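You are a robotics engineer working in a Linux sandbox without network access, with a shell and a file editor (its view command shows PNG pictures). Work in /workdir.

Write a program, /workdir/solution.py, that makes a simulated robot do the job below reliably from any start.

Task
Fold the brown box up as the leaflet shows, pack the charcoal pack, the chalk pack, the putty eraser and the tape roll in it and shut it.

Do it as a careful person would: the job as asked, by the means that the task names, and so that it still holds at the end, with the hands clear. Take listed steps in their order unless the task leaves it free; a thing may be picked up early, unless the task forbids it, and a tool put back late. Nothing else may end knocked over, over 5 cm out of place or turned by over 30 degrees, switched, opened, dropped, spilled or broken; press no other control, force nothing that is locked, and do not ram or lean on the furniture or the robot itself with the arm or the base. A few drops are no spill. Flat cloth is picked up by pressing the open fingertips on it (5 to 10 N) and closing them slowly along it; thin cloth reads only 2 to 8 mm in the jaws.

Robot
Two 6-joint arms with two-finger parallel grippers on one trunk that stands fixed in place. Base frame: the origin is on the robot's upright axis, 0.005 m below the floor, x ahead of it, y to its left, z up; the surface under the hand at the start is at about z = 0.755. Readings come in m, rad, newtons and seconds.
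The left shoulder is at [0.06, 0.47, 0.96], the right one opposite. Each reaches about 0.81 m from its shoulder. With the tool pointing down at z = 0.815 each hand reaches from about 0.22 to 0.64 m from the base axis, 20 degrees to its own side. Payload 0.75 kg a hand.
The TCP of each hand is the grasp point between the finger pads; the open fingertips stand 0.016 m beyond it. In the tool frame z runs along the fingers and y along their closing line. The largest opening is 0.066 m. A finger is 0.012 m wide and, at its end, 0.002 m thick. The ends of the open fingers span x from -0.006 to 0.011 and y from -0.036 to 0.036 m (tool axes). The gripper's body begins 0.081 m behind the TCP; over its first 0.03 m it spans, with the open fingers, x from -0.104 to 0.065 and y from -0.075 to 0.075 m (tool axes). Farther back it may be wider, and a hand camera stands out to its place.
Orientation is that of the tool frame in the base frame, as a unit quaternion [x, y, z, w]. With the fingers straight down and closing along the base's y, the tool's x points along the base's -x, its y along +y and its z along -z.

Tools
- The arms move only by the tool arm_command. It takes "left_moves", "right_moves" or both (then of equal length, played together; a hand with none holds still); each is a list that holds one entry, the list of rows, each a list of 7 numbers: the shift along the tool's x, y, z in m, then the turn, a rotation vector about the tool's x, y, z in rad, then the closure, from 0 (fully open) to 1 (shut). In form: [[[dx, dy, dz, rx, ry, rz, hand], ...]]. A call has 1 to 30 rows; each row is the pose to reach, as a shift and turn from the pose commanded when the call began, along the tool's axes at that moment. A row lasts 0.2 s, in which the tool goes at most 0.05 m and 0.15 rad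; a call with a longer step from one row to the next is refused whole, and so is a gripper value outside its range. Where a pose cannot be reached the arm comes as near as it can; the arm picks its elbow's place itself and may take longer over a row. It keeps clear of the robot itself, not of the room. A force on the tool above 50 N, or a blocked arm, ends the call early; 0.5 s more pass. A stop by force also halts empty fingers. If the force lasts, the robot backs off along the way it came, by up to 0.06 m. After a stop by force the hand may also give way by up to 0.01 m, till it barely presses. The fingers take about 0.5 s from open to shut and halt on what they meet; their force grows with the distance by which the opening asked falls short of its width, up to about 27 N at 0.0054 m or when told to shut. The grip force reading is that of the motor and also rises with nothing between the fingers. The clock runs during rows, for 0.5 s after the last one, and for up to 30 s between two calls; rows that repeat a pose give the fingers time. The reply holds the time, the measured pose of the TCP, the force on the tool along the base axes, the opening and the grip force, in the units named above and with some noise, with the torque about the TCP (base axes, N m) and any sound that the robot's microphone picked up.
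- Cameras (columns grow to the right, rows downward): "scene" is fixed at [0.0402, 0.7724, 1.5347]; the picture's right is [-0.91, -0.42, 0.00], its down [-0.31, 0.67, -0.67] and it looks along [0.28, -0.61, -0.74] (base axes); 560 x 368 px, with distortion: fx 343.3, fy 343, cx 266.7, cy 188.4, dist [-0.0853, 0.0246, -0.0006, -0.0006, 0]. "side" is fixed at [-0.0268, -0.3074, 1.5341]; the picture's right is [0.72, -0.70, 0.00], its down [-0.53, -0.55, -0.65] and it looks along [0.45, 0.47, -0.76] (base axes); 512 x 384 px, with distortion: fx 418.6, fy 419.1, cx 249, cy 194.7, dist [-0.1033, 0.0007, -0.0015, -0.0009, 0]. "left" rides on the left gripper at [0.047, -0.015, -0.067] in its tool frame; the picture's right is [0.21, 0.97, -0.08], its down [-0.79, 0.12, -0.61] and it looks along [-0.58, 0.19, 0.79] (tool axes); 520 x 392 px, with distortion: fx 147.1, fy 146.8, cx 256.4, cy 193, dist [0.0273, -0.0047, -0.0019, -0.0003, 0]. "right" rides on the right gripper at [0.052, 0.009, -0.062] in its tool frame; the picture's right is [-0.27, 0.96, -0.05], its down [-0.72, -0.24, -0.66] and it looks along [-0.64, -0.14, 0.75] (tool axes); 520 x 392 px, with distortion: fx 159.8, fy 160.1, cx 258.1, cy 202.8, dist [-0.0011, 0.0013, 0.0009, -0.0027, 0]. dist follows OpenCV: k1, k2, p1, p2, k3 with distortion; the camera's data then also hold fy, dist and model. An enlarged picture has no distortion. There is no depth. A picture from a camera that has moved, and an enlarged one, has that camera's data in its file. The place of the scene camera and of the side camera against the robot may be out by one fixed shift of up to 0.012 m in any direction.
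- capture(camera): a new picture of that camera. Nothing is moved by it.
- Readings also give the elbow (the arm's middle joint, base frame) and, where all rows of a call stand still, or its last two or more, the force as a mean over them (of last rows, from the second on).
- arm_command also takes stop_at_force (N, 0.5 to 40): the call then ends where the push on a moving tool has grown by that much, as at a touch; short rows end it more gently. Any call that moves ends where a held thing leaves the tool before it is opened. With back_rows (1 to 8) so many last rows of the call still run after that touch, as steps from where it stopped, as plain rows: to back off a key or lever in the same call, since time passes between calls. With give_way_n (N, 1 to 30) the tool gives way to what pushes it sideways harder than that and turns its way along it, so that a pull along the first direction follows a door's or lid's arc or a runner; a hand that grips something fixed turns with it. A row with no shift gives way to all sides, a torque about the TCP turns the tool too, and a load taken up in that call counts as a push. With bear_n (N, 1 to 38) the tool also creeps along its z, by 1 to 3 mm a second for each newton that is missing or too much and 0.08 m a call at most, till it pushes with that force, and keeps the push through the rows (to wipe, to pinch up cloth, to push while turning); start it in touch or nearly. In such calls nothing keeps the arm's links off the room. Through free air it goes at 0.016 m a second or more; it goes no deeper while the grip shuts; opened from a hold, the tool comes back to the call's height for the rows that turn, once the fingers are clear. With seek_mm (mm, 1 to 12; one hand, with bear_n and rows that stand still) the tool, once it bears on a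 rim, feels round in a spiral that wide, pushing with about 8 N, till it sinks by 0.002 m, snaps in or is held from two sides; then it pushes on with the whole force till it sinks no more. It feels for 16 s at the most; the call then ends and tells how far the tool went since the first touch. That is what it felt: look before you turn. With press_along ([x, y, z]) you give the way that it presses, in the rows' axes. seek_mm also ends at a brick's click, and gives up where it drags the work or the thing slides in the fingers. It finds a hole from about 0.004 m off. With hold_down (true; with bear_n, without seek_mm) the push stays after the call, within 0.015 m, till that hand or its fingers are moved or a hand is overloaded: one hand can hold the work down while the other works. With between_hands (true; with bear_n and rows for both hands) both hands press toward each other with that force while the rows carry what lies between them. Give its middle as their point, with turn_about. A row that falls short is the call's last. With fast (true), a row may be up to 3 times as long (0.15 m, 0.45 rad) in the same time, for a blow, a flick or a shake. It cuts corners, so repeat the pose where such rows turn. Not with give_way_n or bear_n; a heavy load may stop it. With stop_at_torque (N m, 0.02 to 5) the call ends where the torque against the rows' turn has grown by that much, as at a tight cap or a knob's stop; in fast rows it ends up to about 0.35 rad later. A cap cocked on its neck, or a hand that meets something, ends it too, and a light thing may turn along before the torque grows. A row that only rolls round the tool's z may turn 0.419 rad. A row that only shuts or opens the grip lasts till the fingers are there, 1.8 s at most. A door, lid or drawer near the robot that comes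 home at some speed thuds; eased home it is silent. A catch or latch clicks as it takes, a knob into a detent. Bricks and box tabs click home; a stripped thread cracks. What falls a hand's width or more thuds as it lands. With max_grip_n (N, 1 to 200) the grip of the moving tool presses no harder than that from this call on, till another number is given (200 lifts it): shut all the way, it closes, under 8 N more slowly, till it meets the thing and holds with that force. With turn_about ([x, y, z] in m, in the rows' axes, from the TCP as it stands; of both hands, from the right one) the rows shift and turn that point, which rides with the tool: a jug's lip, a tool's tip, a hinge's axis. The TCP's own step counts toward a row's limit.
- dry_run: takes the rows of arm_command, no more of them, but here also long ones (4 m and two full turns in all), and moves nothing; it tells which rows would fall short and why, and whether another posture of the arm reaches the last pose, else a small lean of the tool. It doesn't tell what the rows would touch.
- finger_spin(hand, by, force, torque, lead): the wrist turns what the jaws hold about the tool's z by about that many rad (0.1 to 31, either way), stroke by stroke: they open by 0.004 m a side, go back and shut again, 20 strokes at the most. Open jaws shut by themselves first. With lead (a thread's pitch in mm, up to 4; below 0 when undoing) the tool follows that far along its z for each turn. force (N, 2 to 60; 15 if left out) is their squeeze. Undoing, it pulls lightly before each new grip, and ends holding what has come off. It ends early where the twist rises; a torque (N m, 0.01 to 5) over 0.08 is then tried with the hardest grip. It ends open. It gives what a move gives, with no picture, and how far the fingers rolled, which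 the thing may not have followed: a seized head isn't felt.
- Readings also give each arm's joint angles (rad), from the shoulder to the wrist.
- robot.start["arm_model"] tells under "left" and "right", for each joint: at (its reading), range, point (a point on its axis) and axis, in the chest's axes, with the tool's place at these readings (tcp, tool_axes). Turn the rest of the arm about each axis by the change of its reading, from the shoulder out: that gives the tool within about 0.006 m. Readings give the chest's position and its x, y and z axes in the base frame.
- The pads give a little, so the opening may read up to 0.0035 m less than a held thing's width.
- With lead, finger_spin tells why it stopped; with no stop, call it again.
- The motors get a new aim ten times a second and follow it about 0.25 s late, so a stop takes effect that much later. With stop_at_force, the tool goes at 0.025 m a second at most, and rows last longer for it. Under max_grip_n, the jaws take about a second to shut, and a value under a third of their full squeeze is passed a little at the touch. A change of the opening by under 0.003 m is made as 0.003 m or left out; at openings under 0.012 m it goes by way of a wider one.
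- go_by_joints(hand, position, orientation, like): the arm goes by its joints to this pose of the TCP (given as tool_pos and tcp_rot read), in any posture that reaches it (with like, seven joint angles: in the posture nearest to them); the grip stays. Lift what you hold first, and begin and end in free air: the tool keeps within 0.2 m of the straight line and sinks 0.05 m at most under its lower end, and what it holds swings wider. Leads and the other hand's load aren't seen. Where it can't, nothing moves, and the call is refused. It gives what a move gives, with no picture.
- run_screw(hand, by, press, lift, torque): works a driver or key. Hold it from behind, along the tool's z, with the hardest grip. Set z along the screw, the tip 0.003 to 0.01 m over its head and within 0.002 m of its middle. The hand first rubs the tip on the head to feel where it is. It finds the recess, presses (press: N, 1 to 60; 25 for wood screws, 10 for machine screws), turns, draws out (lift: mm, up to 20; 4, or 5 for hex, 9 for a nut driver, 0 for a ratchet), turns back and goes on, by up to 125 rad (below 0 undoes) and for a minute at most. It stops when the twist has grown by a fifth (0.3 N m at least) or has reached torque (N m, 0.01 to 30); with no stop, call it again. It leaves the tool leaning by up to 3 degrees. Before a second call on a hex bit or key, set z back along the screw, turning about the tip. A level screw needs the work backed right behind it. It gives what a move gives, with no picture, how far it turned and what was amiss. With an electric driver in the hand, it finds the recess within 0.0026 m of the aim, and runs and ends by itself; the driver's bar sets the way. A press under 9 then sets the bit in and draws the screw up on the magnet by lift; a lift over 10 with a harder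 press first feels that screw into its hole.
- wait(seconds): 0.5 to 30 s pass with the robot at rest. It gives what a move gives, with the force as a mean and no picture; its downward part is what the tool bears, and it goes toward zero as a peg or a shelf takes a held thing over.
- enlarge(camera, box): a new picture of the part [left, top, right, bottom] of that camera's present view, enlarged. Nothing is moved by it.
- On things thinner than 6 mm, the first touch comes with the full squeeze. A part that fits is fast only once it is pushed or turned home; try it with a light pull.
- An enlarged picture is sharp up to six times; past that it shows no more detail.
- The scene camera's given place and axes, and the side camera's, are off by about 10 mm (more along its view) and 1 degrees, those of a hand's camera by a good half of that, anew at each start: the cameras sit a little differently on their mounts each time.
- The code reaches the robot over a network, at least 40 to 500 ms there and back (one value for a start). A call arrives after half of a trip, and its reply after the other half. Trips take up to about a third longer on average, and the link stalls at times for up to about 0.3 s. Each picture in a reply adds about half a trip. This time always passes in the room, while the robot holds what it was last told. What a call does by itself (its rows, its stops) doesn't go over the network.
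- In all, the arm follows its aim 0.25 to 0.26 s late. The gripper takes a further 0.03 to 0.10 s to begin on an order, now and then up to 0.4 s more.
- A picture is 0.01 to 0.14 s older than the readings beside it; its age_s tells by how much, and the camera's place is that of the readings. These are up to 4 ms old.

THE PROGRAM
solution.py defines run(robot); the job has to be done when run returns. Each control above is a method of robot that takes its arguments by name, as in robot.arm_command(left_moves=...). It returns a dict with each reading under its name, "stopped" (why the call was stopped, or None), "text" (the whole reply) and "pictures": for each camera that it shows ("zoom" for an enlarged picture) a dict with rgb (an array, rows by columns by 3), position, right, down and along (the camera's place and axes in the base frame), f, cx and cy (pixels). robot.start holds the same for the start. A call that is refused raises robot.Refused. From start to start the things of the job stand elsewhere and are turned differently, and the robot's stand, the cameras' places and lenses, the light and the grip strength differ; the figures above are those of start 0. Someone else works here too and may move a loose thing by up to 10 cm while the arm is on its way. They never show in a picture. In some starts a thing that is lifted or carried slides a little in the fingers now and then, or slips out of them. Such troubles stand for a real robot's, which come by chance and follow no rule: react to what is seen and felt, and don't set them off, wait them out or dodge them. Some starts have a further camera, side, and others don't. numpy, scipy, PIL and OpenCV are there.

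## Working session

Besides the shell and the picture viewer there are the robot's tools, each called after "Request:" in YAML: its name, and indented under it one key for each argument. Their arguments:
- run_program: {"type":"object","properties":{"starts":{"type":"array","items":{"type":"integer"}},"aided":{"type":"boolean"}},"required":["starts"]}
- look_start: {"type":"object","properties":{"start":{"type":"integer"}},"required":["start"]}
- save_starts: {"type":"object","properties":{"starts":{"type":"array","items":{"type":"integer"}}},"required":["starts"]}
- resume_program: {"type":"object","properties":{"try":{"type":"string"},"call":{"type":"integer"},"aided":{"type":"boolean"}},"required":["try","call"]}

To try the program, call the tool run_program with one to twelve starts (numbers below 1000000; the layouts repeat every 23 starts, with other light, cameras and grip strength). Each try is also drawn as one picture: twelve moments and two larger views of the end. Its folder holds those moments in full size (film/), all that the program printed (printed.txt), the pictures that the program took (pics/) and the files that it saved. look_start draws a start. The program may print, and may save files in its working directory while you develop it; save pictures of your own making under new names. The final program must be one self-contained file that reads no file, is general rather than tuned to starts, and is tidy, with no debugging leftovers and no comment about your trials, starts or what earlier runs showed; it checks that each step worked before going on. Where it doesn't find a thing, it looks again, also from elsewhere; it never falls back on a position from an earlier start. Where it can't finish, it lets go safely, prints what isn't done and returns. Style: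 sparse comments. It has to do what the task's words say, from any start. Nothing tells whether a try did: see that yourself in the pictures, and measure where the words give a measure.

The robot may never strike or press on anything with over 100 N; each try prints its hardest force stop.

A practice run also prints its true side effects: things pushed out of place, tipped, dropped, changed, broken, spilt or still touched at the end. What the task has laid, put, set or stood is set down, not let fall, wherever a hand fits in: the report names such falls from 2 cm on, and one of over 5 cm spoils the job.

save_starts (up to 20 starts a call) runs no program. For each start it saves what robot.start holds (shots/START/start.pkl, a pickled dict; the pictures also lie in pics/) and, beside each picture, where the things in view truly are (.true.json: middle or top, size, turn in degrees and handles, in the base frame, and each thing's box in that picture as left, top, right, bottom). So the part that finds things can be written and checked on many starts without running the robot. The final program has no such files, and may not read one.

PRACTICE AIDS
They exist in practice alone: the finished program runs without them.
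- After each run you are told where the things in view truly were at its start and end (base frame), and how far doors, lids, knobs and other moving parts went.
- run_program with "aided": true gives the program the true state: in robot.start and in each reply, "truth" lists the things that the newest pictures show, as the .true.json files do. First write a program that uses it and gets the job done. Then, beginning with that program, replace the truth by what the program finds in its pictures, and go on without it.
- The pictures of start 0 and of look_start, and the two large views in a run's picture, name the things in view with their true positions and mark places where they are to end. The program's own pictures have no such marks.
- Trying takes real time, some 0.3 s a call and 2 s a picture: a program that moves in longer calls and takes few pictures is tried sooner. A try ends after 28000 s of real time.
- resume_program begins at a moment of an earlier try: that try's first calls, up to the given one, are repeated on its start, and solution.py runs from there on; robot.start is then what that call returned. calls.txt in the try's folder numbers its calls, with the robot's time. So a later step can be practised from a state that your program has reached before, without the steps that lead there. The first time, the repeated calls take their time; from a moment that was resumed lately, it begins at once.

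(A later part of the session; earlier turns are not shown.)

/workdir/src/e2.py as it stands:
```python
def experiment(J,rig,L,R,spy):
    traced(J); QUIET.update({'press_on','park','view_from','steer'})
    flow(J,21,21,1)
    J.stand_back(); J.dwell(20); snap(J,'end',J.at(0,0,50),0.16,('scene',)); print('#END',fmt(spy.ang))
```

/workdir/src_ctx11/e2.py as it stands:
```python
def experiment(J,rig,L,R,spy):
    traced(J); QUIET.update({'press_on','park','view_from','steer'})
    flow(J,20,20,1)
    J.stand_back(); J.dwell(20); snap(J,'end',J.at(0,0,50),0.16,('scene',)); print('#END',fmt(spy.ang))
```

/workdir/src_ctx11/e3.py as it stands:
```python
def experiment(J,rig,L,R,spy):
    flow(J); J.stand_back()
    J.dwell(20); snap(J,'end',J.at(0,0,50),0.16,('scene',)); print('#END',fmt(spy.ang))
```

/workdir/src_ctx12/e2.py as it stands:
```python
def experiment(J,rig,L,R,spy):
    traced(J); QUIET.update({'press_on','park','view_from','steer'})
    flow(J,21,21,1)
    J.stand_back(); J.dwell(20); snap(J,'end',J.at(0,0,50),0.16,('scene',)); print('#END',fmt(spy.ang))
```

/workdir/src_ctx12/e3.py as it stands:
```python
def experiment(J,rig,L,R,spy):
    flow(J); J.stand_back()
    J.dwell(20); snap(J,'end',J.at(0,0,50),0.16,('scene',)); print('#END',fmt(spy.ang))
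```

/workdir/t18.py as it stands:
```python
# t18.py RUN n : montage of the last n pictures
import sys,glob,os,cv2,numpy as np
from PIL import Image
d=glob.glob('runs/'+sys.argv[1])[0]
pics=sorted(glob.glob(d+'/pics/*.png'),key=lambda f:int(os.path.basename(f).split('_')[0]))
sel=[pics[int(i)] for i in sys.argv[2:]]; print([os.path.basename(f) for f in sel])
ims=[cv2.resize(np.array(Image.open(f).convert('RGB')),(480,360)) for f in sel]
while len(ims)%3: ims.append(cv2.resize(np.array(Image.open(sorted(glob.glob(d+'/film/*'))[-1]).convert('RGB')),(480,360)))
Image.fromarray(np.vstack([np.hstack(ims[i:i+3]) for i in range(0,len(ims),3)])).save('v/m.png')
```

View /workdir/v/m.png

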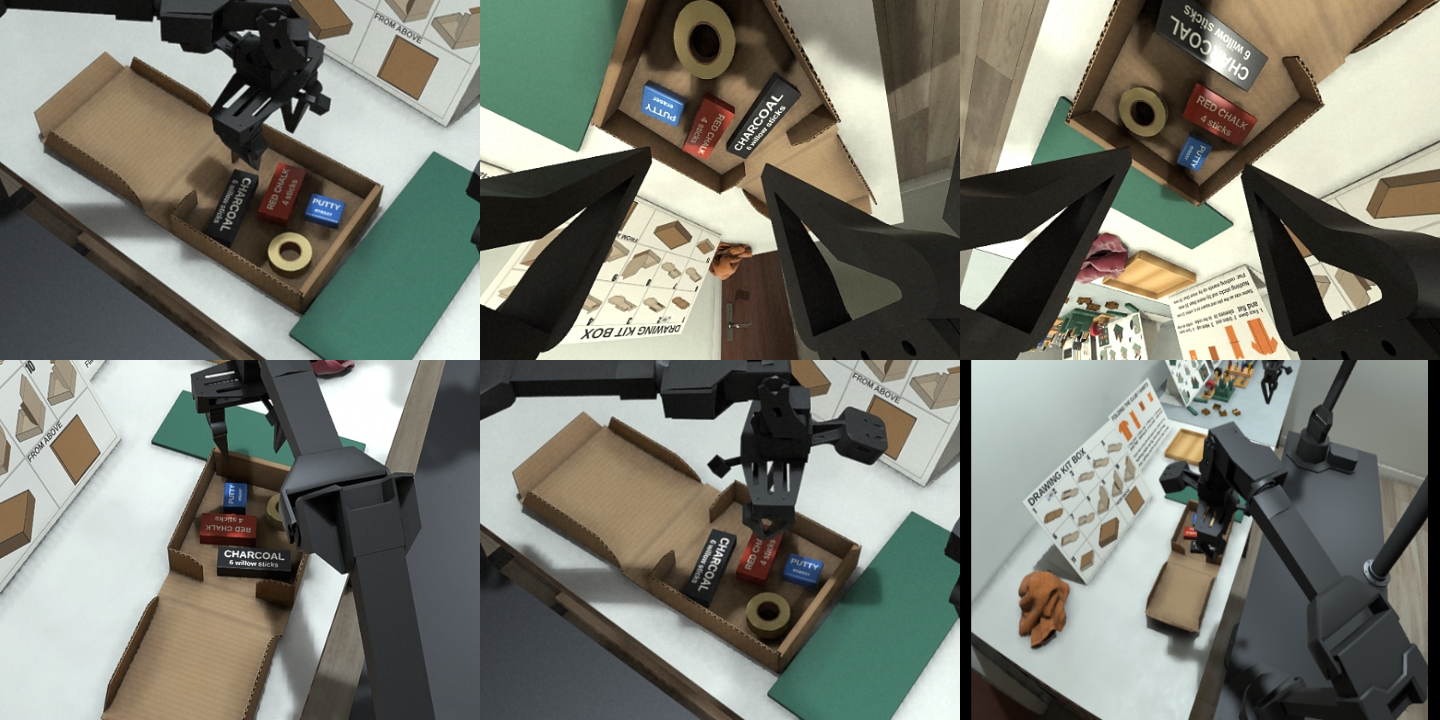

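```bash
cd /workdir && python3 t18.py 086_start119 -17 -16 -15 -14 && sed -n 784,796p runs/086_start119/calls.txt && cat src/see.py
```

```text
['856_left.png', '858_left.png', '859_zoom.png', '860_zoom.png']
784 1880.2 s arm_command
785 1881.7 s arm_command
786 1885.2 s arm_command
787 1895.9 s wait
788 1897.6 s arm_command
789 1901.7 s arm_command
790 1907.5 s arm_command
791 1907.7 s capture
792 1912.4 s arm_command
793 1912.6 s capture
794 1912.9 s enlarge
795 1913.2 s enlarge
796 1922.9 s arm_command


TOUCH_SPREAD = 0.5 * MM


def pick(edges, which):
    return Edges(*(a[which] for a in edges))


def shifted(T, x):
    return pose(rot(x[3:]) @ T[:3, :3], T[:3, 3] + x[:3])


class View(Camera):
    def __init__(self, picture, mount, arm=None, blockers=()):
        super().__init__(picture)
        self.given, self.mount, self.arm, self.blockers = self.T, mount, arm, blockers
        self.q = arm.q.copy() if arm else None
        self.slack = np.zeros(6)
        self.place()

    def place(self):
        self.T = (self.arm.correction(self.q) if self.arm else pose()) @ self.given @ small(self.mount) @ small(self.slack)
        return self.T

    def sees(self, points):
        eye = self.T[:3, 3]
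        ways, free = units(points - eye), self.inside(self.project(points))
        for *centre, radius in self.blockers:
            offset = centre - eye
            if offset @ self.T[:3, 2] > radius:
                free &= ways @ offset < math.sqrt(offset @ offset - radius ** 2)
        return free

    def responses(self, edges, reach):
        """Strength of a card edge at each pixel step along the normals, and whether the colours there suit one."""
        spots = edges.px[:, None] + np.arange(-reach - 5, reach + 6)[None, :, None] * edges.normal[:, None]
        log = sample(self.log, spots)
        red, blue, warmth = log[..., 0], np.exp(log[..., 2]), log[..., 0] - log[..., 2]
        rise = (blue[:, 6:-4] - blue[:, 4:-6]) / np.maximum(blue[:, 7:-3], blue[:, 3:-7])
        cools = np.maximum(warmth[:, :-10], warmth[:, 3:-7]) - warmth[:, 7:-3] > 0.1
        lit = red > np.where(warmth > 0.45, math.log(25), math.log(85))
        backed = edges.backed[:, None]
        strength = np.where(backed, np.abs(red[:, 6:-4] - red[:, 4:-6]), rise)
        return strength, lit[:, :-10] & self.inside(spots[:, 5:-5], 4) & (strength > 0.06) & np.where(backed, lit[:, 10:], cools)

    def match(self, edges, reach):
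        if len(edges.px) == 0:
            return edges
        g, ok = self.responses(edges, reach)
        ok[:, [0, -1]] = False
        ok[:, 1:-1] &= (g[:, 1:-1] >= g[:, :-2]) & (g[:, 1:-1] > g[:, 2:])
        score = ok * np.minimum(g, 0.15) * np.exp(-0.5 * (np.arange(-reach, reach + 1) / reach) ** 2)
        i = np.flatnonzero(ok.any(1))
        j = score[i].argmax(1)
        a, b, c = g[i, j - 1], g[i, j], g[i, j + 1]
        shift = j - reach + 0.5 * (a - c) / np.minimum(a - 2 * b + c, -1e-6)
        return pick(edges, i)._replace(px=edges.px[i] + shift[:, None] * edges.normal[i])


def search(view, box, span, turn, step):
    """Tries shifts and turns of the box for the strongest card-to-table contrast along its outline."""
    _, _, P, across, _, backed = box.rims(view.T[:3, 3], slice(None, None, 6))
    centre = box.T[:3, 3]
    P, across = P[~backed] - centre, across[~backed] * max(0.7 * step, 3 * MM)
    xs, ys = (np.arange(-round(s / step), round(s / step) + 1) * step for s in span)
    shifts = np.stack(np.meshgrid(xs, ys, [0.0]), -1).reshape(-1, 1, 3)
    warmth, best = view.log[..., 0] - view.log[..., 2], (-1.0, box)
    for yaw in np.arange(-round(turn / step / 4), round(turn / step / 4) + 1) * step * 4:
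        px = view.project(np.vstack([P - across, P + across]) @ rot(EZ * yaw).T + centre + shifts)
        inner, outer = np.split(np.where(view.inside(px), sample(warmth, px), np.nan), 2, 1)
        score = np.nan_to_num(np.clip((inner - outer) / 0.15, -1, 1)).mean(1)
        if score.max() > best[0]:
            best = score.max(), Box(shifted(box.T, np.r_[shifts[score.argmax(), 0], 0, 0, yaw]), box.angles)
    return best


def adjust(views, matches, shape, unknowns, reach, touches=(), rounds=3):
    """Gauss-Newton on matched edge points. unknowns: (array, spread) pairs on which shape() and the views' places depend."""
    sigma = np.concatenate([s for _, s in unknowns])
    starts = np.cumsum([0] + [len(s) for _, s in unknowns])

    def twists(place, arrays):
        base, out = np.linalg.inv(place()), np.zeros(place().shape[:-2] + (6, len(sigma)))
        for (x, _), first in zip(unknowns, starts):
            for k in range(len(x) if any(x is a for a in arrays) else 0):
                x[k] += 1e-6
                D = place() @ base / 1e-6
                x[k] -= 1e-6
                out[..., first + k] = np.concatenate([D[..., :3, 3], D[..., [2, 0, 1], [1, 2, 0]]], -1)
        place()
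        return out

    owned = [[v.slack, v.mount] + ([v.arm.offsets] if v.arm else []) for v in views]
    shaping = [x for x, _ in unknowns if not any(x is a for own in owned for a in own)]
    for _ in range(rounds):
        H = np.diag(sigma ** -2.0)
        b = np.concatenate([x for x, _ in unknowns]) / sigma ** 2
        frames, moves = shape().frames(), twists(lambda: shape().frames(), shaping)
        for view, own, m in zip(views, owned, matches):
            if len(m.px) < 8:
                continue
            P = placed(frames[m.part], m.local)
            px = view.project(P)
            r = np.sum((px - m.px) * m.normal, 1)
            g = np.stack([np.sum((view.project(P + 1e-6 * e) - px) * m.normal, 1) for e in np.eye(3)], 1) / 1e-6
            J = np.einsum('ni,nik->nk', np.c_[g, np.cross(P, g)], (moves - twists(view.place, own))[m.part])
            w = np.where(m.backed, 0.25, 1) / (1 + (4 * r / reach) ** 2) / max(4, min(reach, 10) ** 2 / 2)
            H += J.T @ (J * w[:, None])
            b += J.T @ (w * r)
        for arm, q, read in touches:
            P = apply(arm.correction(q), read)
            J = np.r_[EZ, np.cross(P, EZ)] @ (twists(lambda: arm.correction(q), [arm.offsets]) - moves[0]) / TOUCH_SPREAD
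            H += np.outer(J, J)
            b += J * (P[2] - frames[0, 2, 3] - HALF_CARD) / TOUCH_SPREAD
        for (x, _), step in zip(unknowns, np.split(np.linalg.solve(H, b), starts[1:-1])):
            x -= step
        for view in views:
            view.place()


def outline(view, box):
    edges = box.contour(view)
    return pick(edges, ~edges.backed)


def lone_match(view, box):
    """Finds the flat blank's outline in one picture whose place is only roughly known."""
    _, seen = search(view, box, (0.08, 0.08), 10 * DEG, 8 * MM)
    move = np.zeros(6)

    def shape():
        return Box(shifted(seen.T, move))

    for reach in (14, 9, 6, 4):
        match = view.match(outline(view, shape()), reach)
        adjust([view], [match], shape, [(move, np.array([.015, .015, .015, .05, .05, .05]))], reach)
    match = view.match(outline(view, shape()), 2)
    return pick(match, slice(None if len(match.px) > 60 else 0))


def calibrate(views, box, touches=()):
    """Fits joint offsets, camera mounts and the blank's pose to all pictures and touches of the flat blank."""
    move = np.zeros(6)

    def shape():
        return Box(shifted(box.T, move))

    unknowns = [(move, np.array([.04, .04, .012, 1e-6, 1e-6, .1]))]
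    for v in views:
        if v.arm:
            unknowns += [(v.slack, np.repeat([0.6 * MM, 0.004], 3)), (v.mount, np.repeat([4 * MM, 0.007], 3)),
                         (v.arm.offsets, np.array([.01, .01, .012, .03, .03, .04]))]
        else:
            unknowns += [(v.mount, np.array([.008, .008, .014, .014, .014, .014]))]
    unknowns = list({id(x): (x, s) for x, s in unknowns}.values())
    if not touches:
        matches = [lone_match(v, box) for v in views]
        for reach in (200, 30, 8):
            adjust(views, matches, shape, unknowns, reach)
    for reach in (6, 4, 3):
        adjust(views, [v.match(outline(v, shape()), reach) for v in views], shape, unknowns, reach, touches)
    return shape()


def carried_by(name):
    def above(n):
        return n is not None and (n == name or above(PANELS[n][0]))
    return np.array([above(n) for n in NAMES])


CARRIED = {name: carried_by(name) for name in NAMES}


def support(views, box, chosen):
    """How well the pictures bear out the chosen edge points: about +1 for each that is found, less for the others."""
    total = 0.0
    for view in views:
        edges = box.contour(view, chosen)
        if len(edges.px):
            g, ok = view.responses(edges, 1)
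            total += np.sum(((np.minimum(g, 0.2) * ok).max(1) / 0.2 - 0.15) * np.where(edges.backed, 0.5, 1))
    return total


def scan(views, box, name, spread):
    chosen = np.flatnonzero(CARRIED[name][EDGE_PANEL])
    chosen = chosen[::1 + len(chosen) // 120]
    steps = np.arange(-3 * spread, 3 * spread + 1, 0.8 if name in ('back', 'lid') else 2.5)
    options = [(box.bent({name: box.angles[name] + d}), (d / spread) ** 2) for d in steps if -8 < box.angles[name] + d < 175]
    return max(options, key=lambda o: support(views, o[0], chosen) - o[1])[0]


def refine(views, box, creases, reaches, drift=(8 * MM, 0.05), trusted=slice(None)):
    """Fits the box's place on the table and the named creases (name: spread in degrees) to the pictures."""
    move, bend = np.zeros(3), np.zeros(len(creases))

    def shape():
        return Box(shifted(box.T, np.r_[move[:2], 0, 0, 0, move[2]]), box.angles | {k: box.angles[k] + d / DEG for k, d in zip(creases, bend)})

    unknowns = [(move, np.array(drift)[[0, 0, 1]]), (bend, np.array(list(creases.values())) * DEG)]
    unknowns += [(v.slack, np.repeat([0.6 * MM, 0.004] if v.arm else [0.4 * MM, 0.0005], 3)) for v in views]
    for reach in reaches:
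        edges = [shape().contour(v, trusted) for v in views]
        adjust(views, [v.match(pick(e, ~e.backed | (reach < 5)), reach) for v, e in zip(views, edges)], shape, unknowns, reach)
    return shape()


def agreement(views, box, chosen=slice(None)):
    """The share of the outline, where in sight and not in the dark, that the pictures show where the box is thought to be."""
    found = expected = 0
    for view in views:
        edges = box.contour(view, chosen)
        edges = pick(edges, ~edges.backed & view.sees(placed(box.frames()[edges.part], edges.local)))
        if len(edges.px):
            edges = pick(edges, sample(view.log[..., 0], edges.px - 4 * edges.normal) > math.log(65))
        found, expected = found + len(view.match(edges, 2).px), expected + len(edges.px)
    return found / max(expected, 30)


def track(views, box, creases):
    trusted = ~np.any([CARRIED[k] for k in creases] + [np.zeros(len(NAMES))], 0)[EDGE_PANEL]
    guesses = [box] + [search(v, box, (0.024, 0.024), 8 * DEG, 6 * MM)[1] for v in views[:1]]
    found = max((refine(views, g, {}, (12, 7, 4), trusted=trusted) for g in guesses), key=lambda b: agreement(views, b, trusted))
    if agreement(views, found, trusted) < 0.5:
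        guesses = [search(v, box, (0.12, 0.12), 40 * DEG, 10 * MM)[1] for v in views]
        found = max([found] + [refine(views, g, {}, (12, 7, 4), trusted=trusted) for g in guesses], key=lambda b: agreement(views, b, trusted))
    several = {name: angles for name, (angles, _) in creases.items() if np.ndim(angles)}
    spreads = {name: spread for name, (_, spread) in creases.items()}
    if several:
        name = list(creases)[len(several)]
        guesses = [scan(views, found.bent(dict(zip(several, angles))), name, spreads[name]) for angles in product(*several.values())]
        found = max(guesses, key=lambda b: support(views, b, ~trusted))
    for name, spread in spreads.items():
        found = scan(views, found, name, spread)
    return refine(views, found, spreads, (6, 4, 3), (3 * MM, 0.02))
```

View /workdir/v/m.png

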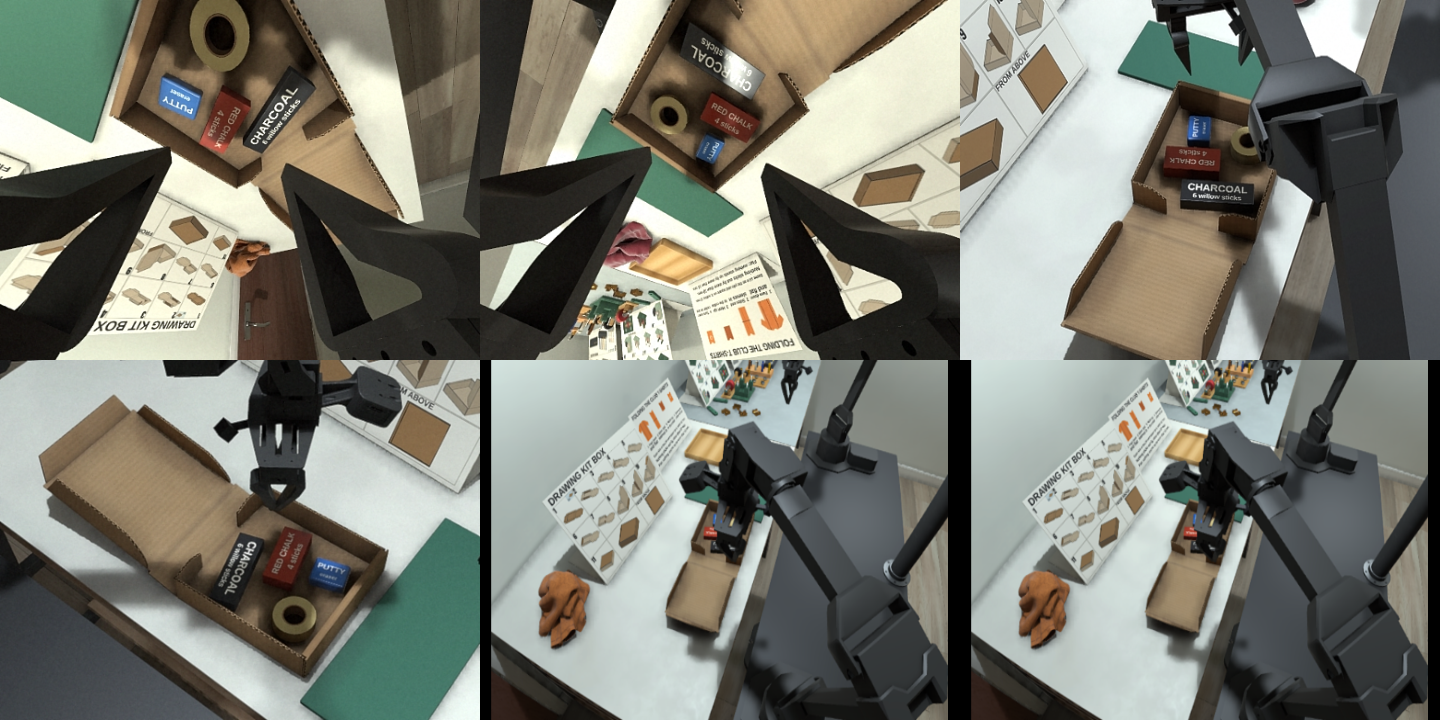

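```bash
cd /workdir && python3 build.py src/e3.py && cat src/box.py && cat logs.sh ov.py off.py
```

```text
class Camera:
    def __init__(self, picture):
        self.rgb = np.ascontiguousarray(picture['rgb'], np.uint8)
        u, _, vt = np.linalg.svd(np.c_[picture['right'], picture['down'], picture['along']])
        self.T = pose(u @ vt, picture['position'])
        self.focal = np.array([picture['f'], picture.get('fy', picture['f'])], float)
        self.centre = np.array([picture['cx'], picture['cy']], float)
        self.dist = np.array(picture.get('dist', np.zeros(5)), float)
        r = np.linspace(0, 2.5, 251)
        slope = np.gradient(r * (1 + self.dist[0] * r ** 2 + self.dist[1] * r ** 4 + self.dist[4] * r ** 6), r)
        self.limit = r[np.argmax(np.r_[slope[:-1] < 0.55, True])] ** 2
        self.log = np.log(cv2.GaussianBlur(self.rgb.astype(np.float32), (0, 0), 0.8) + 25)

    def project(self, points):
        d = (np.asarray(points, float) - self.T[:3, 3]) @ self.T[:3, :3]
        depth = np.maximum(d[..., 2], 1e-4)
        x, y = d[..., 0] / depth, d[..., 1] / depth
        k1, k2, p1, p2, k3 = self.dist
        r2 = x * x + y * y
        c = np.minimum(r2, self.limit)
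        gain = 1 + c * (k1 + c * (k2 + c * k3)) + np.minimum(r2 - c, 1)
        fade = c / np.maximum(r2, 1e-12)
        return np.stack([x * gain + fade * (2 * p1 * x * y + p2 * (r2 + 2 * x * x)),
                         y * gain + fade * (p1 * (r2 + 2 * y * y) + 2 * p2 * x * y)], -1) * self.focal + self.centre

    def edge(self, points, across, along):
        px = self.project(points)
        normal = units(self.project(points + 1e-4 * along) - px)[:, ::-1] * [1, -1]
        return px, normal * np.sign(np.sum(normal * (self.project(points + 1e-4 * across) - px), 1))[:, None]

    def inside(self, px, border=2):
        h, w = self.rgb.shape[:2]
        return (px[..., 0] > border) & (px[..., 1] > border) & (px[..., 0] < w - 1 - border) & (px[..., 1] < h - 1 - border)


def sample(image, px):
    flat = np.clip(px.reshape(-1, px.shape[-2], 2), -1e4, 1e4).astype(np.float32)
    out = cv2.remap(image, flat[..., 0], flat[..., 1], cv2.INTER_LINEAR, borderMode=cv2.BORDER_REPLICATE)
    return out.reshape(px.shape[:-1] + image.shape[2:])


def mirrored(half):
    return half + [(-u, v) for u, v in half[::-1]]


def die_cut():
    """Panels of the blank in mm: parent, a point on the crease, its axis, outline. u runs across, v toward the lid."""
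    panels = {
        'base': (None, (0, 0), EX, mirrored([(91.5, -96.5), (91.5, 96.5)])),
        'front': ('base', (0, -96.5), -EX, mirrored([(93, -141.5), (93, -96.5)])),
        'top': ('front', (0, -141.5), -EX, mirrored([(89, -148.5), (89, -141.5)])),
        'inner': ('top', (0, -148.5), -EX, mirrored([(33.5, -192), (35.5, -195), (65, -195), (67, -192), (86, -192), (89, -148.5)])),
        'back': ('base', (0, 96.5), EX, mirrored([(91.5, 96.5), (91.5, 141.5)])),
        'lid': ('back', (0, 141.5), EX, mirrored([(87.5, 141.5), (87.5, 324)])),
        'flap': ('lid', (0, 324), EX, mirrored([(81.5, 324), (70, 360)])),
    }
    for s in (-1, 1):
        for name, parent, point, axis, outline in (
                ('side', 'base', (91.5, 0), -s * EY, [(91.5, -93.3), (136.5, -93.3), (136.5, 93.3), (91.5, 93.3)]),
                ('front ear', ('side', s), (114, -93.3), -EX, [(95, -151.5), (125, -151.5), (134.5, -131), (134.5, -93.3), (95, -93.3)]),
                ('back ear', ('side', s), (114, 93.3), EX, [(95, 93.3), (134.5, 93.3), (134.5, 125), (124.5, 145), (95, 145)]),
                ('wing', 'lid', (87.5, 230), -s * EY,
                 [(87.5, 147.5), (96.5, 150), (105.5, 157.5), (114.5, 170), (123.5, 187.5), (123.5, 303), (87.5, 317)])):
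            panels[name, s] = (parent, (s * point[0], point[1]), axis, [(s * u, v) for u, v in outline][::s])
    return {k: (p, np.r_[c, 0] * MM, a, np.array(o) * MM) for k, (p, c, a, o) in panels.items()}


PANELS = die_cut()
NAMES = list(PANELS)
HALF_CARD = 1.5 * MM
PANEL_LOW = np.array([np.r_[PANELS[n][3].min(0), -HALF_CARD] for n in NAMES])
PANEL_HIGH = np.array([np.r_[PANELS[n][3].max(0), HALF_CARD] for n in NAMES])
CHART_ORIGIN, CHART_STEP = np.array([-0.16, -0.22]), 0.25 * MM


def panel_chart():
    chart = np.zeros((2400, 1280), np.uint8)
    for i, name in enumerate(NAMES):
        cv2.fillPoly(chart, [np.round((PANELS[name][3] - CHART_ORIGIN) / CHART_STEP).astype(np.int32)], i + 1)
    return chart


CHART = panel_chart()


def panel_at(uv):
    i = np.clip(np.round((uv - CHART_ORIGIN) / CHART_STEP), 0, [1279, 2399]).astype(int)
    return CHART[i[..., 1], i[..., 0]].astype(int) - 1


def panel_edges(spacing=3 * MM):
    """Points on all edges: panel, place, outward and lengthwise direction, and if the edge is the panel's crease."""
    rows = []
    for i, (parent, _, _, outline) in enumerate(PANELS.values()):
        for a, b in zip(outline, np.roll(outline, -1, 0)):
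            along = unit(b - a)
            out = np.array([along[1], -along[0]])
            n = int(np.linalg.norm(b - a) / spacing)
            for p in a + np.outer((np.arange(n) + 0.5) / max(n, 1), b - a):
                beyond = panel_at(p + 0.8 * MM * out)
                if beyond < 0 or NAMES[beyond] == parent:
                    rows.append([i, *p, 0, *out, 0, *along, 0, beyond >= 0])
    rows = np.array(rows)
    return rows[:, 0].astype(int), rows[:, 1:4], rows[:, 4:7], rows[:, 7:10], rows[:, 10] > 0


EDGE_PANEL, EDGE_POINT, EDGE_OUT, EDGE_ALONG, EDGE_CREASE = panel_edges()
Edges = namedtuple('Edges', 'part local px normal backed')


def placed(frames, points):
    return np.einsum('nij,nj->ni', frames[:, :3, :3], points) + frames[:, :3, 3]


def units(vectors):
    return vectors / (np.linalg.norm(vectors, axis=-1, keepdims=True) + 1e-12)


class Box:
    """Pose of the base panel and the angle of each crease in degrees."""

    def __init__(self, T, angles=None):
        self.T = T
        self.angles = dict.fromkeys(NAMES, 0.0) | (angles or {})

    def bent(self, angles):
        return Box(self.T, self.angles | angles)

    def frames(self):
        out = {None: self.T}
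        for name, (parent, point, axis, _) in PANELS.items():
            out[name] = out[parent] @ turn_about(point, axis * self.angles[name] * DEG)
        return np.array([out[n] for n in NAMES])

    def point(self, name, u, v, w=0):
        return apply(self.frames()[NAMES.index(name)], np.array([u, v, w]) * MM)

    def crease(self, name, along=0.0):
        """Frame on a crease: x into the parent panel, z out of its inner face; the panel folds about +y."""
        parent, point, axis, _ = PANELS[name]
        return self.frames()[NAMES.index(parent)] @ pose(np.c_[np.cross(axis, EZ), axis, EZ], point + np.abs(axis) * along * MM)

    def crossings(self, eye, points, frames, level=0.0):
        """Per panel, where the line from the eye through each point meets it: 1 at the point, inf for a miss."""
        R = frames[:, :3, :3]
        origin = np.einsum('pi,pij->pj', eye - frames[:, :3, 3], R)[:, None]
        way = (points - eye) @ R
        t = (level - origin[..., 2]) / np.where(np.abs(way[..., 2]) < 1e-9, 1e-9, way[..., 2])
        hit = panel_at(origin[..., :2] + t[..., None] * way[..., :2]) == np.arange(len(R))[:, None]
        return np.where(hit & (t > 0), t, np.inf)

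    def rims(self, eye, chosen=slice(None)):
        """Edge points that the eye sees: panel, place on it, place in the room, outward step, if card lies behind."""
        frames, part = self.frames(), EDGE_PANEL[chosen]
        F = frames[part]
        P = placed(F, EDGE_POINT[chosen])
        out, along = (np.einsum('nij,nj->ni', F[:, :3, :3], d[chosen]) for d in (EDGE_OUT, EDGE_ALONG))
        across = units(np.cross(P - eye, along))
        across *= np.where(np.sum(across * out, 1) < 0, -1, 1)[:, None]
        own = np.einsum('nji,nj->ni', F[:, :3, :3], across)
        local = EDGE_POINT[chosen] + HALF_CARD * np.where(EDGE_CREASE[chosen, None], own, np.sign(own) * EZ)
        P = placed(F, local)
        probe = P + 0.7 * MM * across
        t = np.minimum(self.crossings(eye, probe, frames, HALF_CARD), self.crossings(eye, probe, frames, -HALF_CARD))
        t[part, np.arange(len(part))] = np.inf
        seen = t.min(0) > 1
        backed = np.isfinite([self.crossings(eye, P[seen] + d * MM * across[seen], frames) for d in (2.5, 6)]).any((0, 1))
        return part[seen], local[seen], P[seen], across[seen], along[seen], backed

    def contour(self, cam, chosen=slice(None)):
        part, local, P, across, along, backed = self.rims(cam.T[:3, 3], chosen)
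        px, normal = cam.edge(P, across, along)
        return Edges(*(a[cam.inside(px, 6)] for a in (part, local, px, normal, backed)))
n=$(ls -d /workdir/runs/*/ | sort | tail -1 | sed 's/.*runs.\([0-9]*\)_.*/\1/'); for d in /workdir/runs/${n}_*; do echo "== $(basename $d)"; grep -E "${1:-.}" $d/log.txt | tail -n ${2:-200} | cut -c1-${3:-200}; done
# ov.py run/lookNNNN.pkl [t|e]  overlay of the true (t) or re-tracked (e) box
from off import *
d=Packer.unpack(open(glob.glob('runs/'+sys.argv[1])[0],'rb').read())
def revive(vs):
    for v in vs:
        c=Camera(dict(rgb=v.rgb,position=[0,0,0],right=[1,0,0],down=[0,1,0],along=[0,0,1],f=1,cx=0,cy=0)); v.log=c.log
revive(d['views'])
box=d['true'] if sys.argv[2:]==['t'] else track(d['views'],d['guess'],d['creases']|({'back':(range(24,91,8),3)} if d['creases'].get('lid',(0,0))[1]>10 else {}))
print(fmt(box.angles),[round(agreement([v],box),2) for v in d['views']])
ims=[]
for v in d['views']:
    im=v.rgb.copy(); e=box.contour(v); ok=set(map(tuple,v.match(e,2).local.round(5)))
    for p,b,l in zip(e.px,e.backed,e.local.round(5)): cv2.circle(im,tuple(int(round(x)) for x in p),1,(0,0,255) if b else (0,255,0) if tuple(l) in ok else (255,0,0),-1)
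    ims.append(cv2.copyMakeBorder(im,0,400-im.shape[0],0,max(0,570-im.shape[1]),0)[:,:570] if im.shape[0]<=400 else cv2.resize(im,(570,400)))
while len(ims)%2: ims.append(ims[0]*0)
Image.fromarray(np.vstack([np.hstack(ims[i:i+2]) for i in range(0,len(ims),2)])).save('v/m.png')
# offline helpers: load a checkpoint without the robot
import pickle, json, glob, os, sys
exec(''.join(open(f'/workdir/src/{p.strip()}.py').read() for p in open('/workdir/src/ORDER')))
import builtins
_p=print
exec(open('/workdir/src/dev.py').read())
print=builtins.print
np.set_printoptions(suppress=True, linewidth=200, precision=3)
def load(pat):
    b,n=open(sorted(glob.glob(pat))[-1]).read().split()
    return Packer.unpack(pickle.loads(zlib.decompress(base64.b64decode(b))))
class Fake:
    """perfect robot for planning tests"""
    class Refused(Exception): pass
    def __init__(s,J): s.J=J; s.n=0; s.rows=0; s.last={}
    def state(s): return ''
    def reply(s):
        s.n+=1; r={'text':'click','stopped':None}
        for a in s.J.rig.arms.values():
            q=(a.aim-a.offsets) if a.aim is not None else a.q; T=a.kin.forward(q); n=a.name
            r[n+'_tcp_rot']=Rotation.from_matrix(T[:3,:3]).as_quat(); r[n+'_tool_pos']=T[:3,3]; r[n+'_joint angles']=np.insert(q,2,0)
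            r[n+'_opening']=s.opening(a); r[n+'_ft_force']=[0,0,0]; r[n+'_grip_force']=0
        s.last=r
        return r
    def opening(s,a):
        f=sys._getframe()
        while f:
            if f.f_code.co_name in ('lever','pry'): return 0.0385
            if f.f_code.co_name=='lock_front': return max(a.gap,0.0095)
            if f.f_code.co_name=='transfer': return max(a.gap,f.f_locals['width'])
            f=f.f_back
        return max(a.gap,0.0025)
    def arm_command(s,**k):
        for a in s.J.rig.arms.values():
            if a.name+'_moves' in k: a.gap=(1-k[a.name+'_moves'][0][-1][6])*FULL_GAP
        s.rows+=len((k.get('left_moves') or k.get('right_moves'))[0]); return s.reply()
    def wait(s,**k): return s.reply()
    def go_by_joints(s,**k): return s.reply()
def offline(pat):
    J=load(pat); J.rig.robot=Fake(J); Job.look=fake_look
    return J
def show(J,arm,tag=''):
    T=inv(J.box.T)@arm.goal
    print(tag,arm.name,'tip',np.round(apply(T,TIP)*1000),'z',T[:3,2].round(2),'x',T[:3,0].round(2),'q',arm.aim.round(2),'clear',round(J.clearance_test(arm,True)(arm.aim,arm.gap)*1000))
def verbose():
    ap=Mover.approach
    def f(J,arm,*a,**k): ap(J,arm,*a,**k); show(J,arm,sys._getframe(1).f_code.co_name)
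    Mover.approach=f

def fake_look(J,creases,target=None):
    global track,agreement
    ag=agreement; agreement=lambda *a:1; keep=track; track=lambda v,b,c:b; Job.snapshot=lambda *a:None; Job.overviews=lambda *a:[]
    try: real_look(J,creases,target)
    finally: track=keep; agreement=ag
def layout(n):
    s=pickle.load(open(f'/workdir/shots/{n}/start.pkl','rb')); th={}
    for f in glob.glob(f'/workdir/shots/{n}/pics/*.true.json'):
        for t in json.load(open(f))['things']: th[t['name']]=t
    class R: start=s
    J=Job(R); J.rig.robot=Fake(J); Job.look=fake_look; d=pickle.load(open('/workdir/layouts.pkl','rb'))[n]
    J.box=Box(d['T']); J.board=Thing(*d['board']); J.edge=d['edge']; J.far_limit=max(0.63,J.edge[0]+0.2*J.edge[1]+FREE_DEPTH); J.rig.robot.th=th
    b=th['brown box']; J.frame=d['T']@inv(pose(rot(EZ*b['yaw']*DEG),b['centre'])); true_things(J)
    J.wake(); J.park(J.right); J.park(J.left)
    return J
def why(J,arm,poses,gap=FULL_GAP,**k):
    c=J.clearance_test(arm,True,**k); out=[]
    for T in poses:
        q=arm.kin.inverse(T)
        out.append('none' if q is None else f"m{arm.kin.margin(T):.2f}(j{np.argmin(np.minimum(q-arm.kin.low,arm.kin.high-q))}) c{c(q,gap)*1000:.0f}")
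    return ' | '.join(out)
def picture(d,n):
    calls=[int(l.split()[0]) for l in open(d+'/calls.txt') if re.search('capture|enlarge',l)]
    pics=sorted((f for f in glob.glob(d+'/pics/*.png') if not os.path.basename(f).startswith('000_')),key=lambda f:int(os.path.basename(f).split('_')[0]))
    f=pics[calls.index(n)]; p=json.load(open(f[:-3]+'json')); p['rgb']=np.array(Image.open(f).convert('RGB')); return p,f.split('_')[-1][:-4]
```

Request:
run_program:
  starts: [119]
  aided: true

```text
start 119: the program ran to its end; ended at 2074 s after 835 calls; force stops 0; side effects: none; picture: runs/087_start119/film.png
truly, at the start (base frame, m): brown box middle [0.434, 0.131, 0.757], turned -9.0 degrees; charcoal pack middle [0.55, -0.155, 0.773], turned -117.0 degrees; brown box inside top [0.434, 0.133, 0.758], turned -9.0 degrees; chalk pack middle [0.491, -0.142, 0.773], turned 78.0 degrees; putty eraser middle [0.386, -0.139, 0.772], turned -176.0 degrees; tape roll middle [0.318, -0.17, 0.773], turned -174.0 degrees; brown box left front ear middle [0.303, 0.028, 0.757], turned to -0.0 degrees (shut 90.0, open 0.0); brown box left side middle [0.321, 0.148, 0.757], turned to 0.0 degrees (shut 90.0, open 0.0); brown box front wall middle [0.416, 0.013, 0.757], turned to -0.0 degrees (shut 90.0, open 0.0); brown box wall top middle [0.412, -0.012, 0.757], turned to -0.0 degrees (shut 90.0, open 0.0); brown box inner wall middle [0.408, -0.037, 0.757], turned to 0.0 degrees (shut 90.0, open 0.0); brown box left back ear middle [0.339, 0.266, 0.757], turned to 0.0 degrees (shut 90.0, open 0.0); brown box right front ear middle [0.529, -0.006, 0.757], turned to -0.0 degrees (shut 90.0, open 0.0); brown box right side middle [0.547, 0.114, 0.757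], turned to 0.0 degrees (shut 90.0, open 0.0); brown box back wall middle [0.452, 0.249, 0.757], turned to -0.0 degrees (shut 90.0, open 0.0); narrow green board middle [0.435, -0.157, 0.759], turned -91.0 degrees
truly, at the end (base frame, m): brown box middle [0.388, 0.019, 0.757], turned 2.0 degrees; charcoal pack middle [0.365, 0.07, 0.768], turned -163.0 degrees; brown box inside top [0.388, 0.02, 0.758], turned 2.0 degrees; chalk pack middle [0.414, 0.031, 0.768], turned 17.0 degrees; putty eraser middle [0.429, -0.027, 0.767], turned -72.0 degrees; tape roll middle [0.347, -0.03, 0.768], turned -52.0 degrees; brown box left lid wing middle [0.294, 0.25, 0.787], turned to 96.8 degrees (shut 90.0, open 0.0); brown box lid flap middle [0.376, 0.352, 0.791], turned to 54.5 degrees (shut 90.0, open 0.0); brown box lid middle [0.379, 0.251, 0.769], turned to -3.4 degrees (shut 90.0, open 0.0); red drape middle [0.413, -0.403, 0.774], its own corners [[0.381, -0.388, 0.756], [0.335, -0.456, 0.773], [0.487, -0.462, 0.756], [0.436, -0.315, 0.756]], 28% lying open; brown box left back ear middle [0.318, 0.111, 0.78], turned to 86.1 degrees (shut 90.0, open 0.0); brown box right lid wing middle [0.464, 0.256, 0.787], turned to 97.1 degrees (shut 90.0, open 0.0); brown box wall top middle [0.391, -0.075, 0.802], turned to 92.4 degrees (shut 90.0, open 0.0); brown box left front ear middle [0.328, -0.077, 0.78], turned to 89.6 degrees (shut 90.0, open 0.0); brown box back wall middle [0.383, 0.138, 0.76], turned to 7.3 degrees (shut 90.0, open 0.0); narrow green board middle [0.435, -0.157, 0.759], turned -91.0 degrees
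truly, parts that move: brown box left front ear turns from 90 (shut) to 0 (open) degrees: -0 at the start, -4 to 145 on the way, 89.6 at the end; brown box left side turns from 90 (shut) to 0 (open) degrees: 0 at the start, 0 to 137.3 on the way, 89.6 at the end; brown box front wall turns from 90 (shut) to 0 (open) degrees: -0 at the start, -1.4 to 90.7 on the way, 89.4 at the end; brown box wall top turns from 90 (shut) to 0 (open) degrees: -0 at the start, -0 to 94.1 on the way, 92.4 at the end; brown box inner wall turns from 90 (shut) to 0 (open) degrees: 0 at the start, 0 to 135.1 on the way, 86.7 at the end; brown box left back ear turns from 90 (shut) to 0 (open) degrees: 0 at the start, -4.2 to 145.8 on the way, 86.1 at the end; brown box right front ear turns from 90 (shut) to 0 (open) degrees: -0 at the start, -5.1 to 145.3 on the way, 89.6 at the end; brown box right side turns from 90 (shut) to 0 (open) degrees: 0 at the start, 0 to 138 on the way, 89.7 at the end
```

```bash
cd /workdir && tail -14 runs/087_start119/log.txt | cut -c1-220; ls runs/087_start119/*.pkl | tail -6
```

```text
#647 THINGS char [368,79] d1 z0 -1° | chal [418,39] d1 z0 -0° | putt [388,-140] d3 z0 -0° | tape [320,-172] d3 z-1 0°
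CHECKPOINT 18 call 647
#666 LOOK [391,28] 1 d[0,0] a0.85 top=92(-9) inner=87(+8)
#672 THINGS char [369,80] d1 z0 -1° | chal [419,39] d0 z0 1° | putt [389,-140] d2 z0 -0° | tape [349,-18] d1 z0 0°
CHECKPOINT 19 call 672
#691 LOOK [392,29] 1 d[-1,0] a0.86 top=92(-9) inner=87(+8)
#697 THINGS char [370,80] d1 z0 -1° | chal [419,40] d1 z0 1° | putt [432,-19] d1 z1 -2° | tape [349,-18] d2 z0 0°
CHECKPOINT 20 call 697
#703 LOOK [392,29] 1 d[-1,1] a0.87 top=92(-9) inner=87(+8) back=29(-2) lid=45(-45) flap=60(-4)
#762 LOOK [391,18] 2 d[0,1] a0.84 top=92(-9) inner=87(+8) back=18(-0) lid=45(-48) flap=60(-7)
#828 LOOK [392,17] 2 d[-1,0] a0.68 top=92(-9) inner=87(+8) back=7(+83) lid=-3(+93) flap=54(+13)
CHECKPOINT 21 call 828
#END top=92 s-=90 inner=87 front=89 fe-=90 be-=86 s+=90 fe+=90 be+=85 back=7 w-=97 lid=-3 flap=54 w+=97
CHECKPOINT end call 835
runs/087_start119/things0043.pkl
runs/087_start119/things0590.pkl
runs/087_start119/things0619.pkl
runs/087_start119/things0647.pkl
runs/087_start119/things0672.pkl
runs/087_start119/things0697.pkl
```

```bash
cd /workdir && python3 build.py src/e2.py 'runs/087_start119/ck_20.txt' && cat src/arm.py
```

```text
class Trouble(Exception):
    pass


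class Stopped(Trouble):
    pass


class OutOfReach(Trouble):
    pass


def small(x):
    return pose(rot(x[3:6]), x[:3])


FULL_GAP = 65.9 * MM
TIP = np.array([2.5, 0, 16]) * MM


class Arm:
    """Plans in true poses. Sag and friction of the soft joints are fed forward."""
    SAG = np.array([0, 3.15, 1.8, 17, 12, 0]) * 1e-3
    DRY = np.array([2.9, 9.5, 8, 3.4, 4.6, 4.2]) * 1e-3
    LOADED = np.array([0, 1.4, 0, 0, 0, 0]) * 1e-3
    STIFFNESS = np.array([43, 265, 227, 78, 37, 10.4])
    load, adrift = np.zeros((0, 3)), False

    def __init__(self, name, start):
        self.name = name
        self.kin = Kinematics(start['arm_model'][name], start['chest position'])
        self.offsets, self.mount = np.zeros(6), np.zeros(6)
        self.way, self.trim = np.zeros(6), np.zeros(6)
        self.shoulder_bias, self.preload, self.push = np.zeros(2), np.zeros(6), np.zeros(3)
        self.command = self.aim = None
        self.take(start)
        self.gap = self.opening
        self.camera = apply(inv(self.read) @ Camera(start['pictures'][name]).T, -12 * MM * EZ)

    def take(self, reply):
        n = self.name
        self.read = pose(Rotation.from_quat(reply[n + '_tcp_rot']).as_matrix(), reply[n + '_tool_pos'])
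        self.q = np.delete(reply[n + '_joint angles'], 2)
        self.opening = reply[n + '_opening']
        self.force = np.array(reply[n + '_ft_force'])

    def correction(self, q):
        return self.kin.forward(q + self.offsets) @ inv(self.kin.forward(q))

    @property
    def tool(self):
        return self.correction(self.q) @ self.read

    @property
    def goal(self):
        return self.kin.forward(self.aim)

    def blockers(self):
        """Spheres that cover what the arm hides from a camera."""
        T, _, joints = self.kin.chain(self.q + self.offsets)
        hand = [(2.5 - 0.08 * d, f * (self.opening / MM / 2 + 0.3 * d + 1), 16 - d, 5 + 0.28 * d) for d in range(2, 75, 6) for f in (-1, 1)]
        hand = np.array(hand + [(0, y, -100, 30) for y in (-50, 0, 50)] + [(-85, 0, -112, 35), (52, 0, -78, 18), (0, 0, -150, 42)]) * MM
        links = [(*(a + (b - a) * s), 0.045) for a, b in zip(joints[1:3], joints[2:4]) for s in np.linspace(0, 1, 7)]
        return np.vstack([np.c_[apply(T, hand[:, :3]), hand[:, 3]], links])

    def gravity(self, q):
        T, axes, points = self.kin.chain(q)
        torque = np.zeros(6)
        for mass, p, n in ((0.79, 0.3 * points[1] + 0.7 * points[2], 2), (0.73, 0.38 * points[2] + 0.62 * points[3], 3),
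                           (0.75, points[3] + 0.075 * T[:3, 2], 6)):
            torque[:n] += np.sum(np.cross(p - points[:n], -9.81 * mass * EZ) * axes[:n], 1)
        return torque

    def solve(self, T):
        if self.kin.margin(T) <= 0:
            raise OutOfReach(f'the {self.name} hand cannot reach {np.round(T[:3, 3], 3)}')
        return self.kin.inverse(T)

    def torque(self, q, push):
        return self.kin.jacobian(q).T @ np.r_[push, np.cross(self.kin.forward(q)[:3, :3] @ TIP, push)]

    def step_to(self, q, push):
        dq = (q - self.aim) / 0.0006
        torque = self.torque(q, push)
        preload = torque / self.STIFFNESS
        self.way = np.clip(self.way + dq + (preload - self.preload) / 0.004, -1, 1)
        self.aim, self.preload, self.push = q, preload, push
        g = self.gravity(q)
        lag = self.SAG * g - self.way * (self.DRY + self.LOADED * np.abs(g - torque))
        lag[1] += self.shoulder_bias @ [1, self.way[1]]
        T = self.kin.forward(q - self.offsets - lag + preload)
        return pose(rot(self.trim[3:]) @ T[:3, :3], T[:3, 3] + self.trim[:3])

    def halted(self):
        q = self.kin.inverse(self.read)
        self.command, self.adrift = self.kin.forward(q - self.SAG * self.gravity(q)), True

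    def relax(self):
        """Takes the present posture for the aim."""
        self.aim = self.q + self.offsets
        self.trim, self.preload, self.push = np.zeros(6), np.zeros(6), np.zeros(3)

    def error(self):
        goal, tool = self.goal, self.tool
        return np.r_[goal[:3, 3] - tool[:3, 3], rotvec(goal[:3, :3] @ tool[:3, :3].T)]


class Rig:
    def __init__(self, robot):
        self.robot = robot
        self.left, self.right = Arm('left', robot.start), Arm('right', robot.start)
        self.arms = {'left': self.left, 'right': self.right}
        self.heard = ''

    def take(self, reply):
        for arm in self.arms.values():
            arm.take(reply)
        self.heard += reply['text']

    def anchor(self, arm, T):
        """Rows are relative to the last command; only this call sets it outright."""
        self.take(self.robot.go_by_joints(hand=arm.name, position=T[:3, 3].tolist(), like=np.insert(arm.q, 2, 0).tolist(),
                                          orientation=Rotation.from_matrix(T[:3, :3]).as_quat().tolist()))
        arm.command, arm.adrift = T, False

    def refresh(self, arm):
        if arm.adrift:
            with suppress(self.robot.Refused):
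                self.anchor(arm, arm.command)

    def play(self, tracks, **options):
        """tracks: per arm, equally many (joint angles, finger gap, push)."""
        aims = [{arm: (arm.step_to(q, push), gap) for arm, (q, gap, push) in zip(tracks, steps)} for steps in zip(*tracks.values())]
        while aims:
            aims, options = self.send(aims, options), {}

    def send(self, aims, options):
        """One call toward these aims (per arm: command and gap); gives those that are left. A stop resets the commands of both arms."""
        rows, last = [], {arm: (arm.command, arm.gap) for arm in self.arms.values()}
        for aim in aims:
            moves = [inv(last[arm][0]) @ T for arm, (T, _) in aim.items()]
            n = 1 + int(max(max(np.linalg.norm(D[:3, 3]) / 0.048, np.linalg.norm(rotvec(D[:3, :3])) / 0.145) for D in moves))
            rows += [{arm: (blend(last[arm][0], T, (i + 1) / n), gap) for arm, (T, gap) in aim.items()} for i in range(n)]
            last |= aim
        part, moves = rows[:30], {}
        for arm in part[0]:
            steps = [(inv(arm.command) @ row[arm][0], row[arm][1]) for row in part]
            moves[arm.name + '_moves'] = [[[*D[:3, 3].tolist(), *rotvec(D[:3, :3]).tolist(), float(np.clip(1 - gap / FULL_GAP, 0, 1))]
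                                           for D, gap in steps]]
        reply = self.robot.arm_command(**moves, **options)
        self.take(reply)
        for arm, aim in part[-1].items():
            arm.command, arm.gap = aim
        short = 'out of reach' in reply['text']
        for arm in last if reply['stopped'] else part[0] if short else ():
            arm.halted()
        if short or reply['stopped'] and 'held thing' not in reply['stopped']:
            raise Stopped(reply['stopped'] or 'a hand fell short of its path')
        if not reply['stopped']:
            return rows[30:]
        done = int(re.search(r'row (\d+)', reply['stopped']).group(1))
        return [last | row for row in rows[min(done, len(rows) - 1):]]

    def line(self, arm, poses, gap=None, step=10 * MM, rest=0, push=(0, 0, 0)):
        track, A, now, push = [], arm.goal, arm.gap, np.array(push, float)
        gaps = gap if np.ndim(gap) else [arm.gap if gap is None else gap] * len(poses)
        for B, g in zip(poses, gaps):
            D = inv(A) @ B
            n = 1 + int(max(np.linalg.norm(D[:3, 3]) / step, np.linalg.norm(rotvec(D[:3, :3])) / min(0.12, 15 * step)))
            track += [(arm.solve(blend(A, B, (i + 1) / n)), now + (g - now) * (i + 1) / n, push) for i in range(n)]
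            A, now = B, g
        return track + track[-1:] * rest

    def move(self, arm, poses, gap=None, step=10 * MM, rest=0, push=(0, 0, 0), **options):
        self.play({arm: self.line(arm, poses, gap, step, rest, push)}, **options)

    def steer(self, goals, steps=3):
        """A short move of several hands against a springy load that also makes up for their last miss. goals: per arm (pose, gap, push)."""
        for arm in goals:
            arm.trim[:3] += 0.8 * np.clip(arm.error()[:3], -6 * MM, 6 * MM)
        self.play({arm: [(arm.solve(blend(arm.goal, T, s)), arm.gap + s * (gap - arm.gap), arm.push + s * (push - arm.push))
                         for s in np.arange(1, steps + 1) / steps] for arm, (T, gap, push) in goals.items()})

    def swing(self, arm, postures, gap=None):
        track, q0 = [], arm.aim
        for q1 in postures:
            if q1 is q0 and track:
                continue
            shift = np.linalg.norm((arm.kin.forward(q1) - arm.kin.forward(q0))[:3, 3])
            n = 1 + int(max(np.linalg.norm(q1 - q0) / 0.13, shift / 0.035))
            track += [(q0 + (q1 - q0) * (i + 1) / n, arm.gap if gap is None else gap, np.zeros(3)) for i in range(n)]
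            q0, swept = q1, abs(q1[1] - q0[1])
        arm.trim = np.zeros(6)
        self.play({arm: track + track[-1:] * 2})
        if swept > 0.05:
            miss = -arm.error()[2] / arm.kin.jacobian(arm.q)[2, 1]
            arm.shoulder_bias += 0.2 * np.clip(miss, -0.008, 0.008) * np.array([1, arm.way[1]])

    def pause(self, arm):
        self.play({arm: [(arm.aim, arm.gap, arm.push)] * 2})

    def nudge(self, arm, twist):
        J = arm.kin.jacobian(arm.aim)
        dq = J.T @ np.linalg.solve(J @ J.T + 1e-5 * np.eye(6), twist)
        arm.way = np.clip(arm.way + dq / 0.0006, -1, 1)
        arm.trim += twist
        self.pause(arm)

    def settle(self, arm, tolerance=0.8 * MM, axes=(1, 1, 1), tries=3):
        for _ in range(tries):
            e = arm.error()[:3] * axes
            if np.abs(e).max() < tolerance:
                break
            self.nudge(arm, np.r_[np.clip(e, -0.01, 0.01), 0, 0, 0])


def hand_pose(tip, closing, lean=(0, 0, 0), finger=0, gap=0.0):
    """Tool pose with a fingertip (0: their middle) at tip. The jaws close along closing; the wrist leans toward lean by its length."""
    y = unit([closing[0], closing[1], 0])
    R = rot(np.cross(EZ, lean)) @ np.c_[np.cross(y, -EZ), y, -EZ]
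    return pose(R, tip - R @ (TIP + EY * finger * gap / 2))
```

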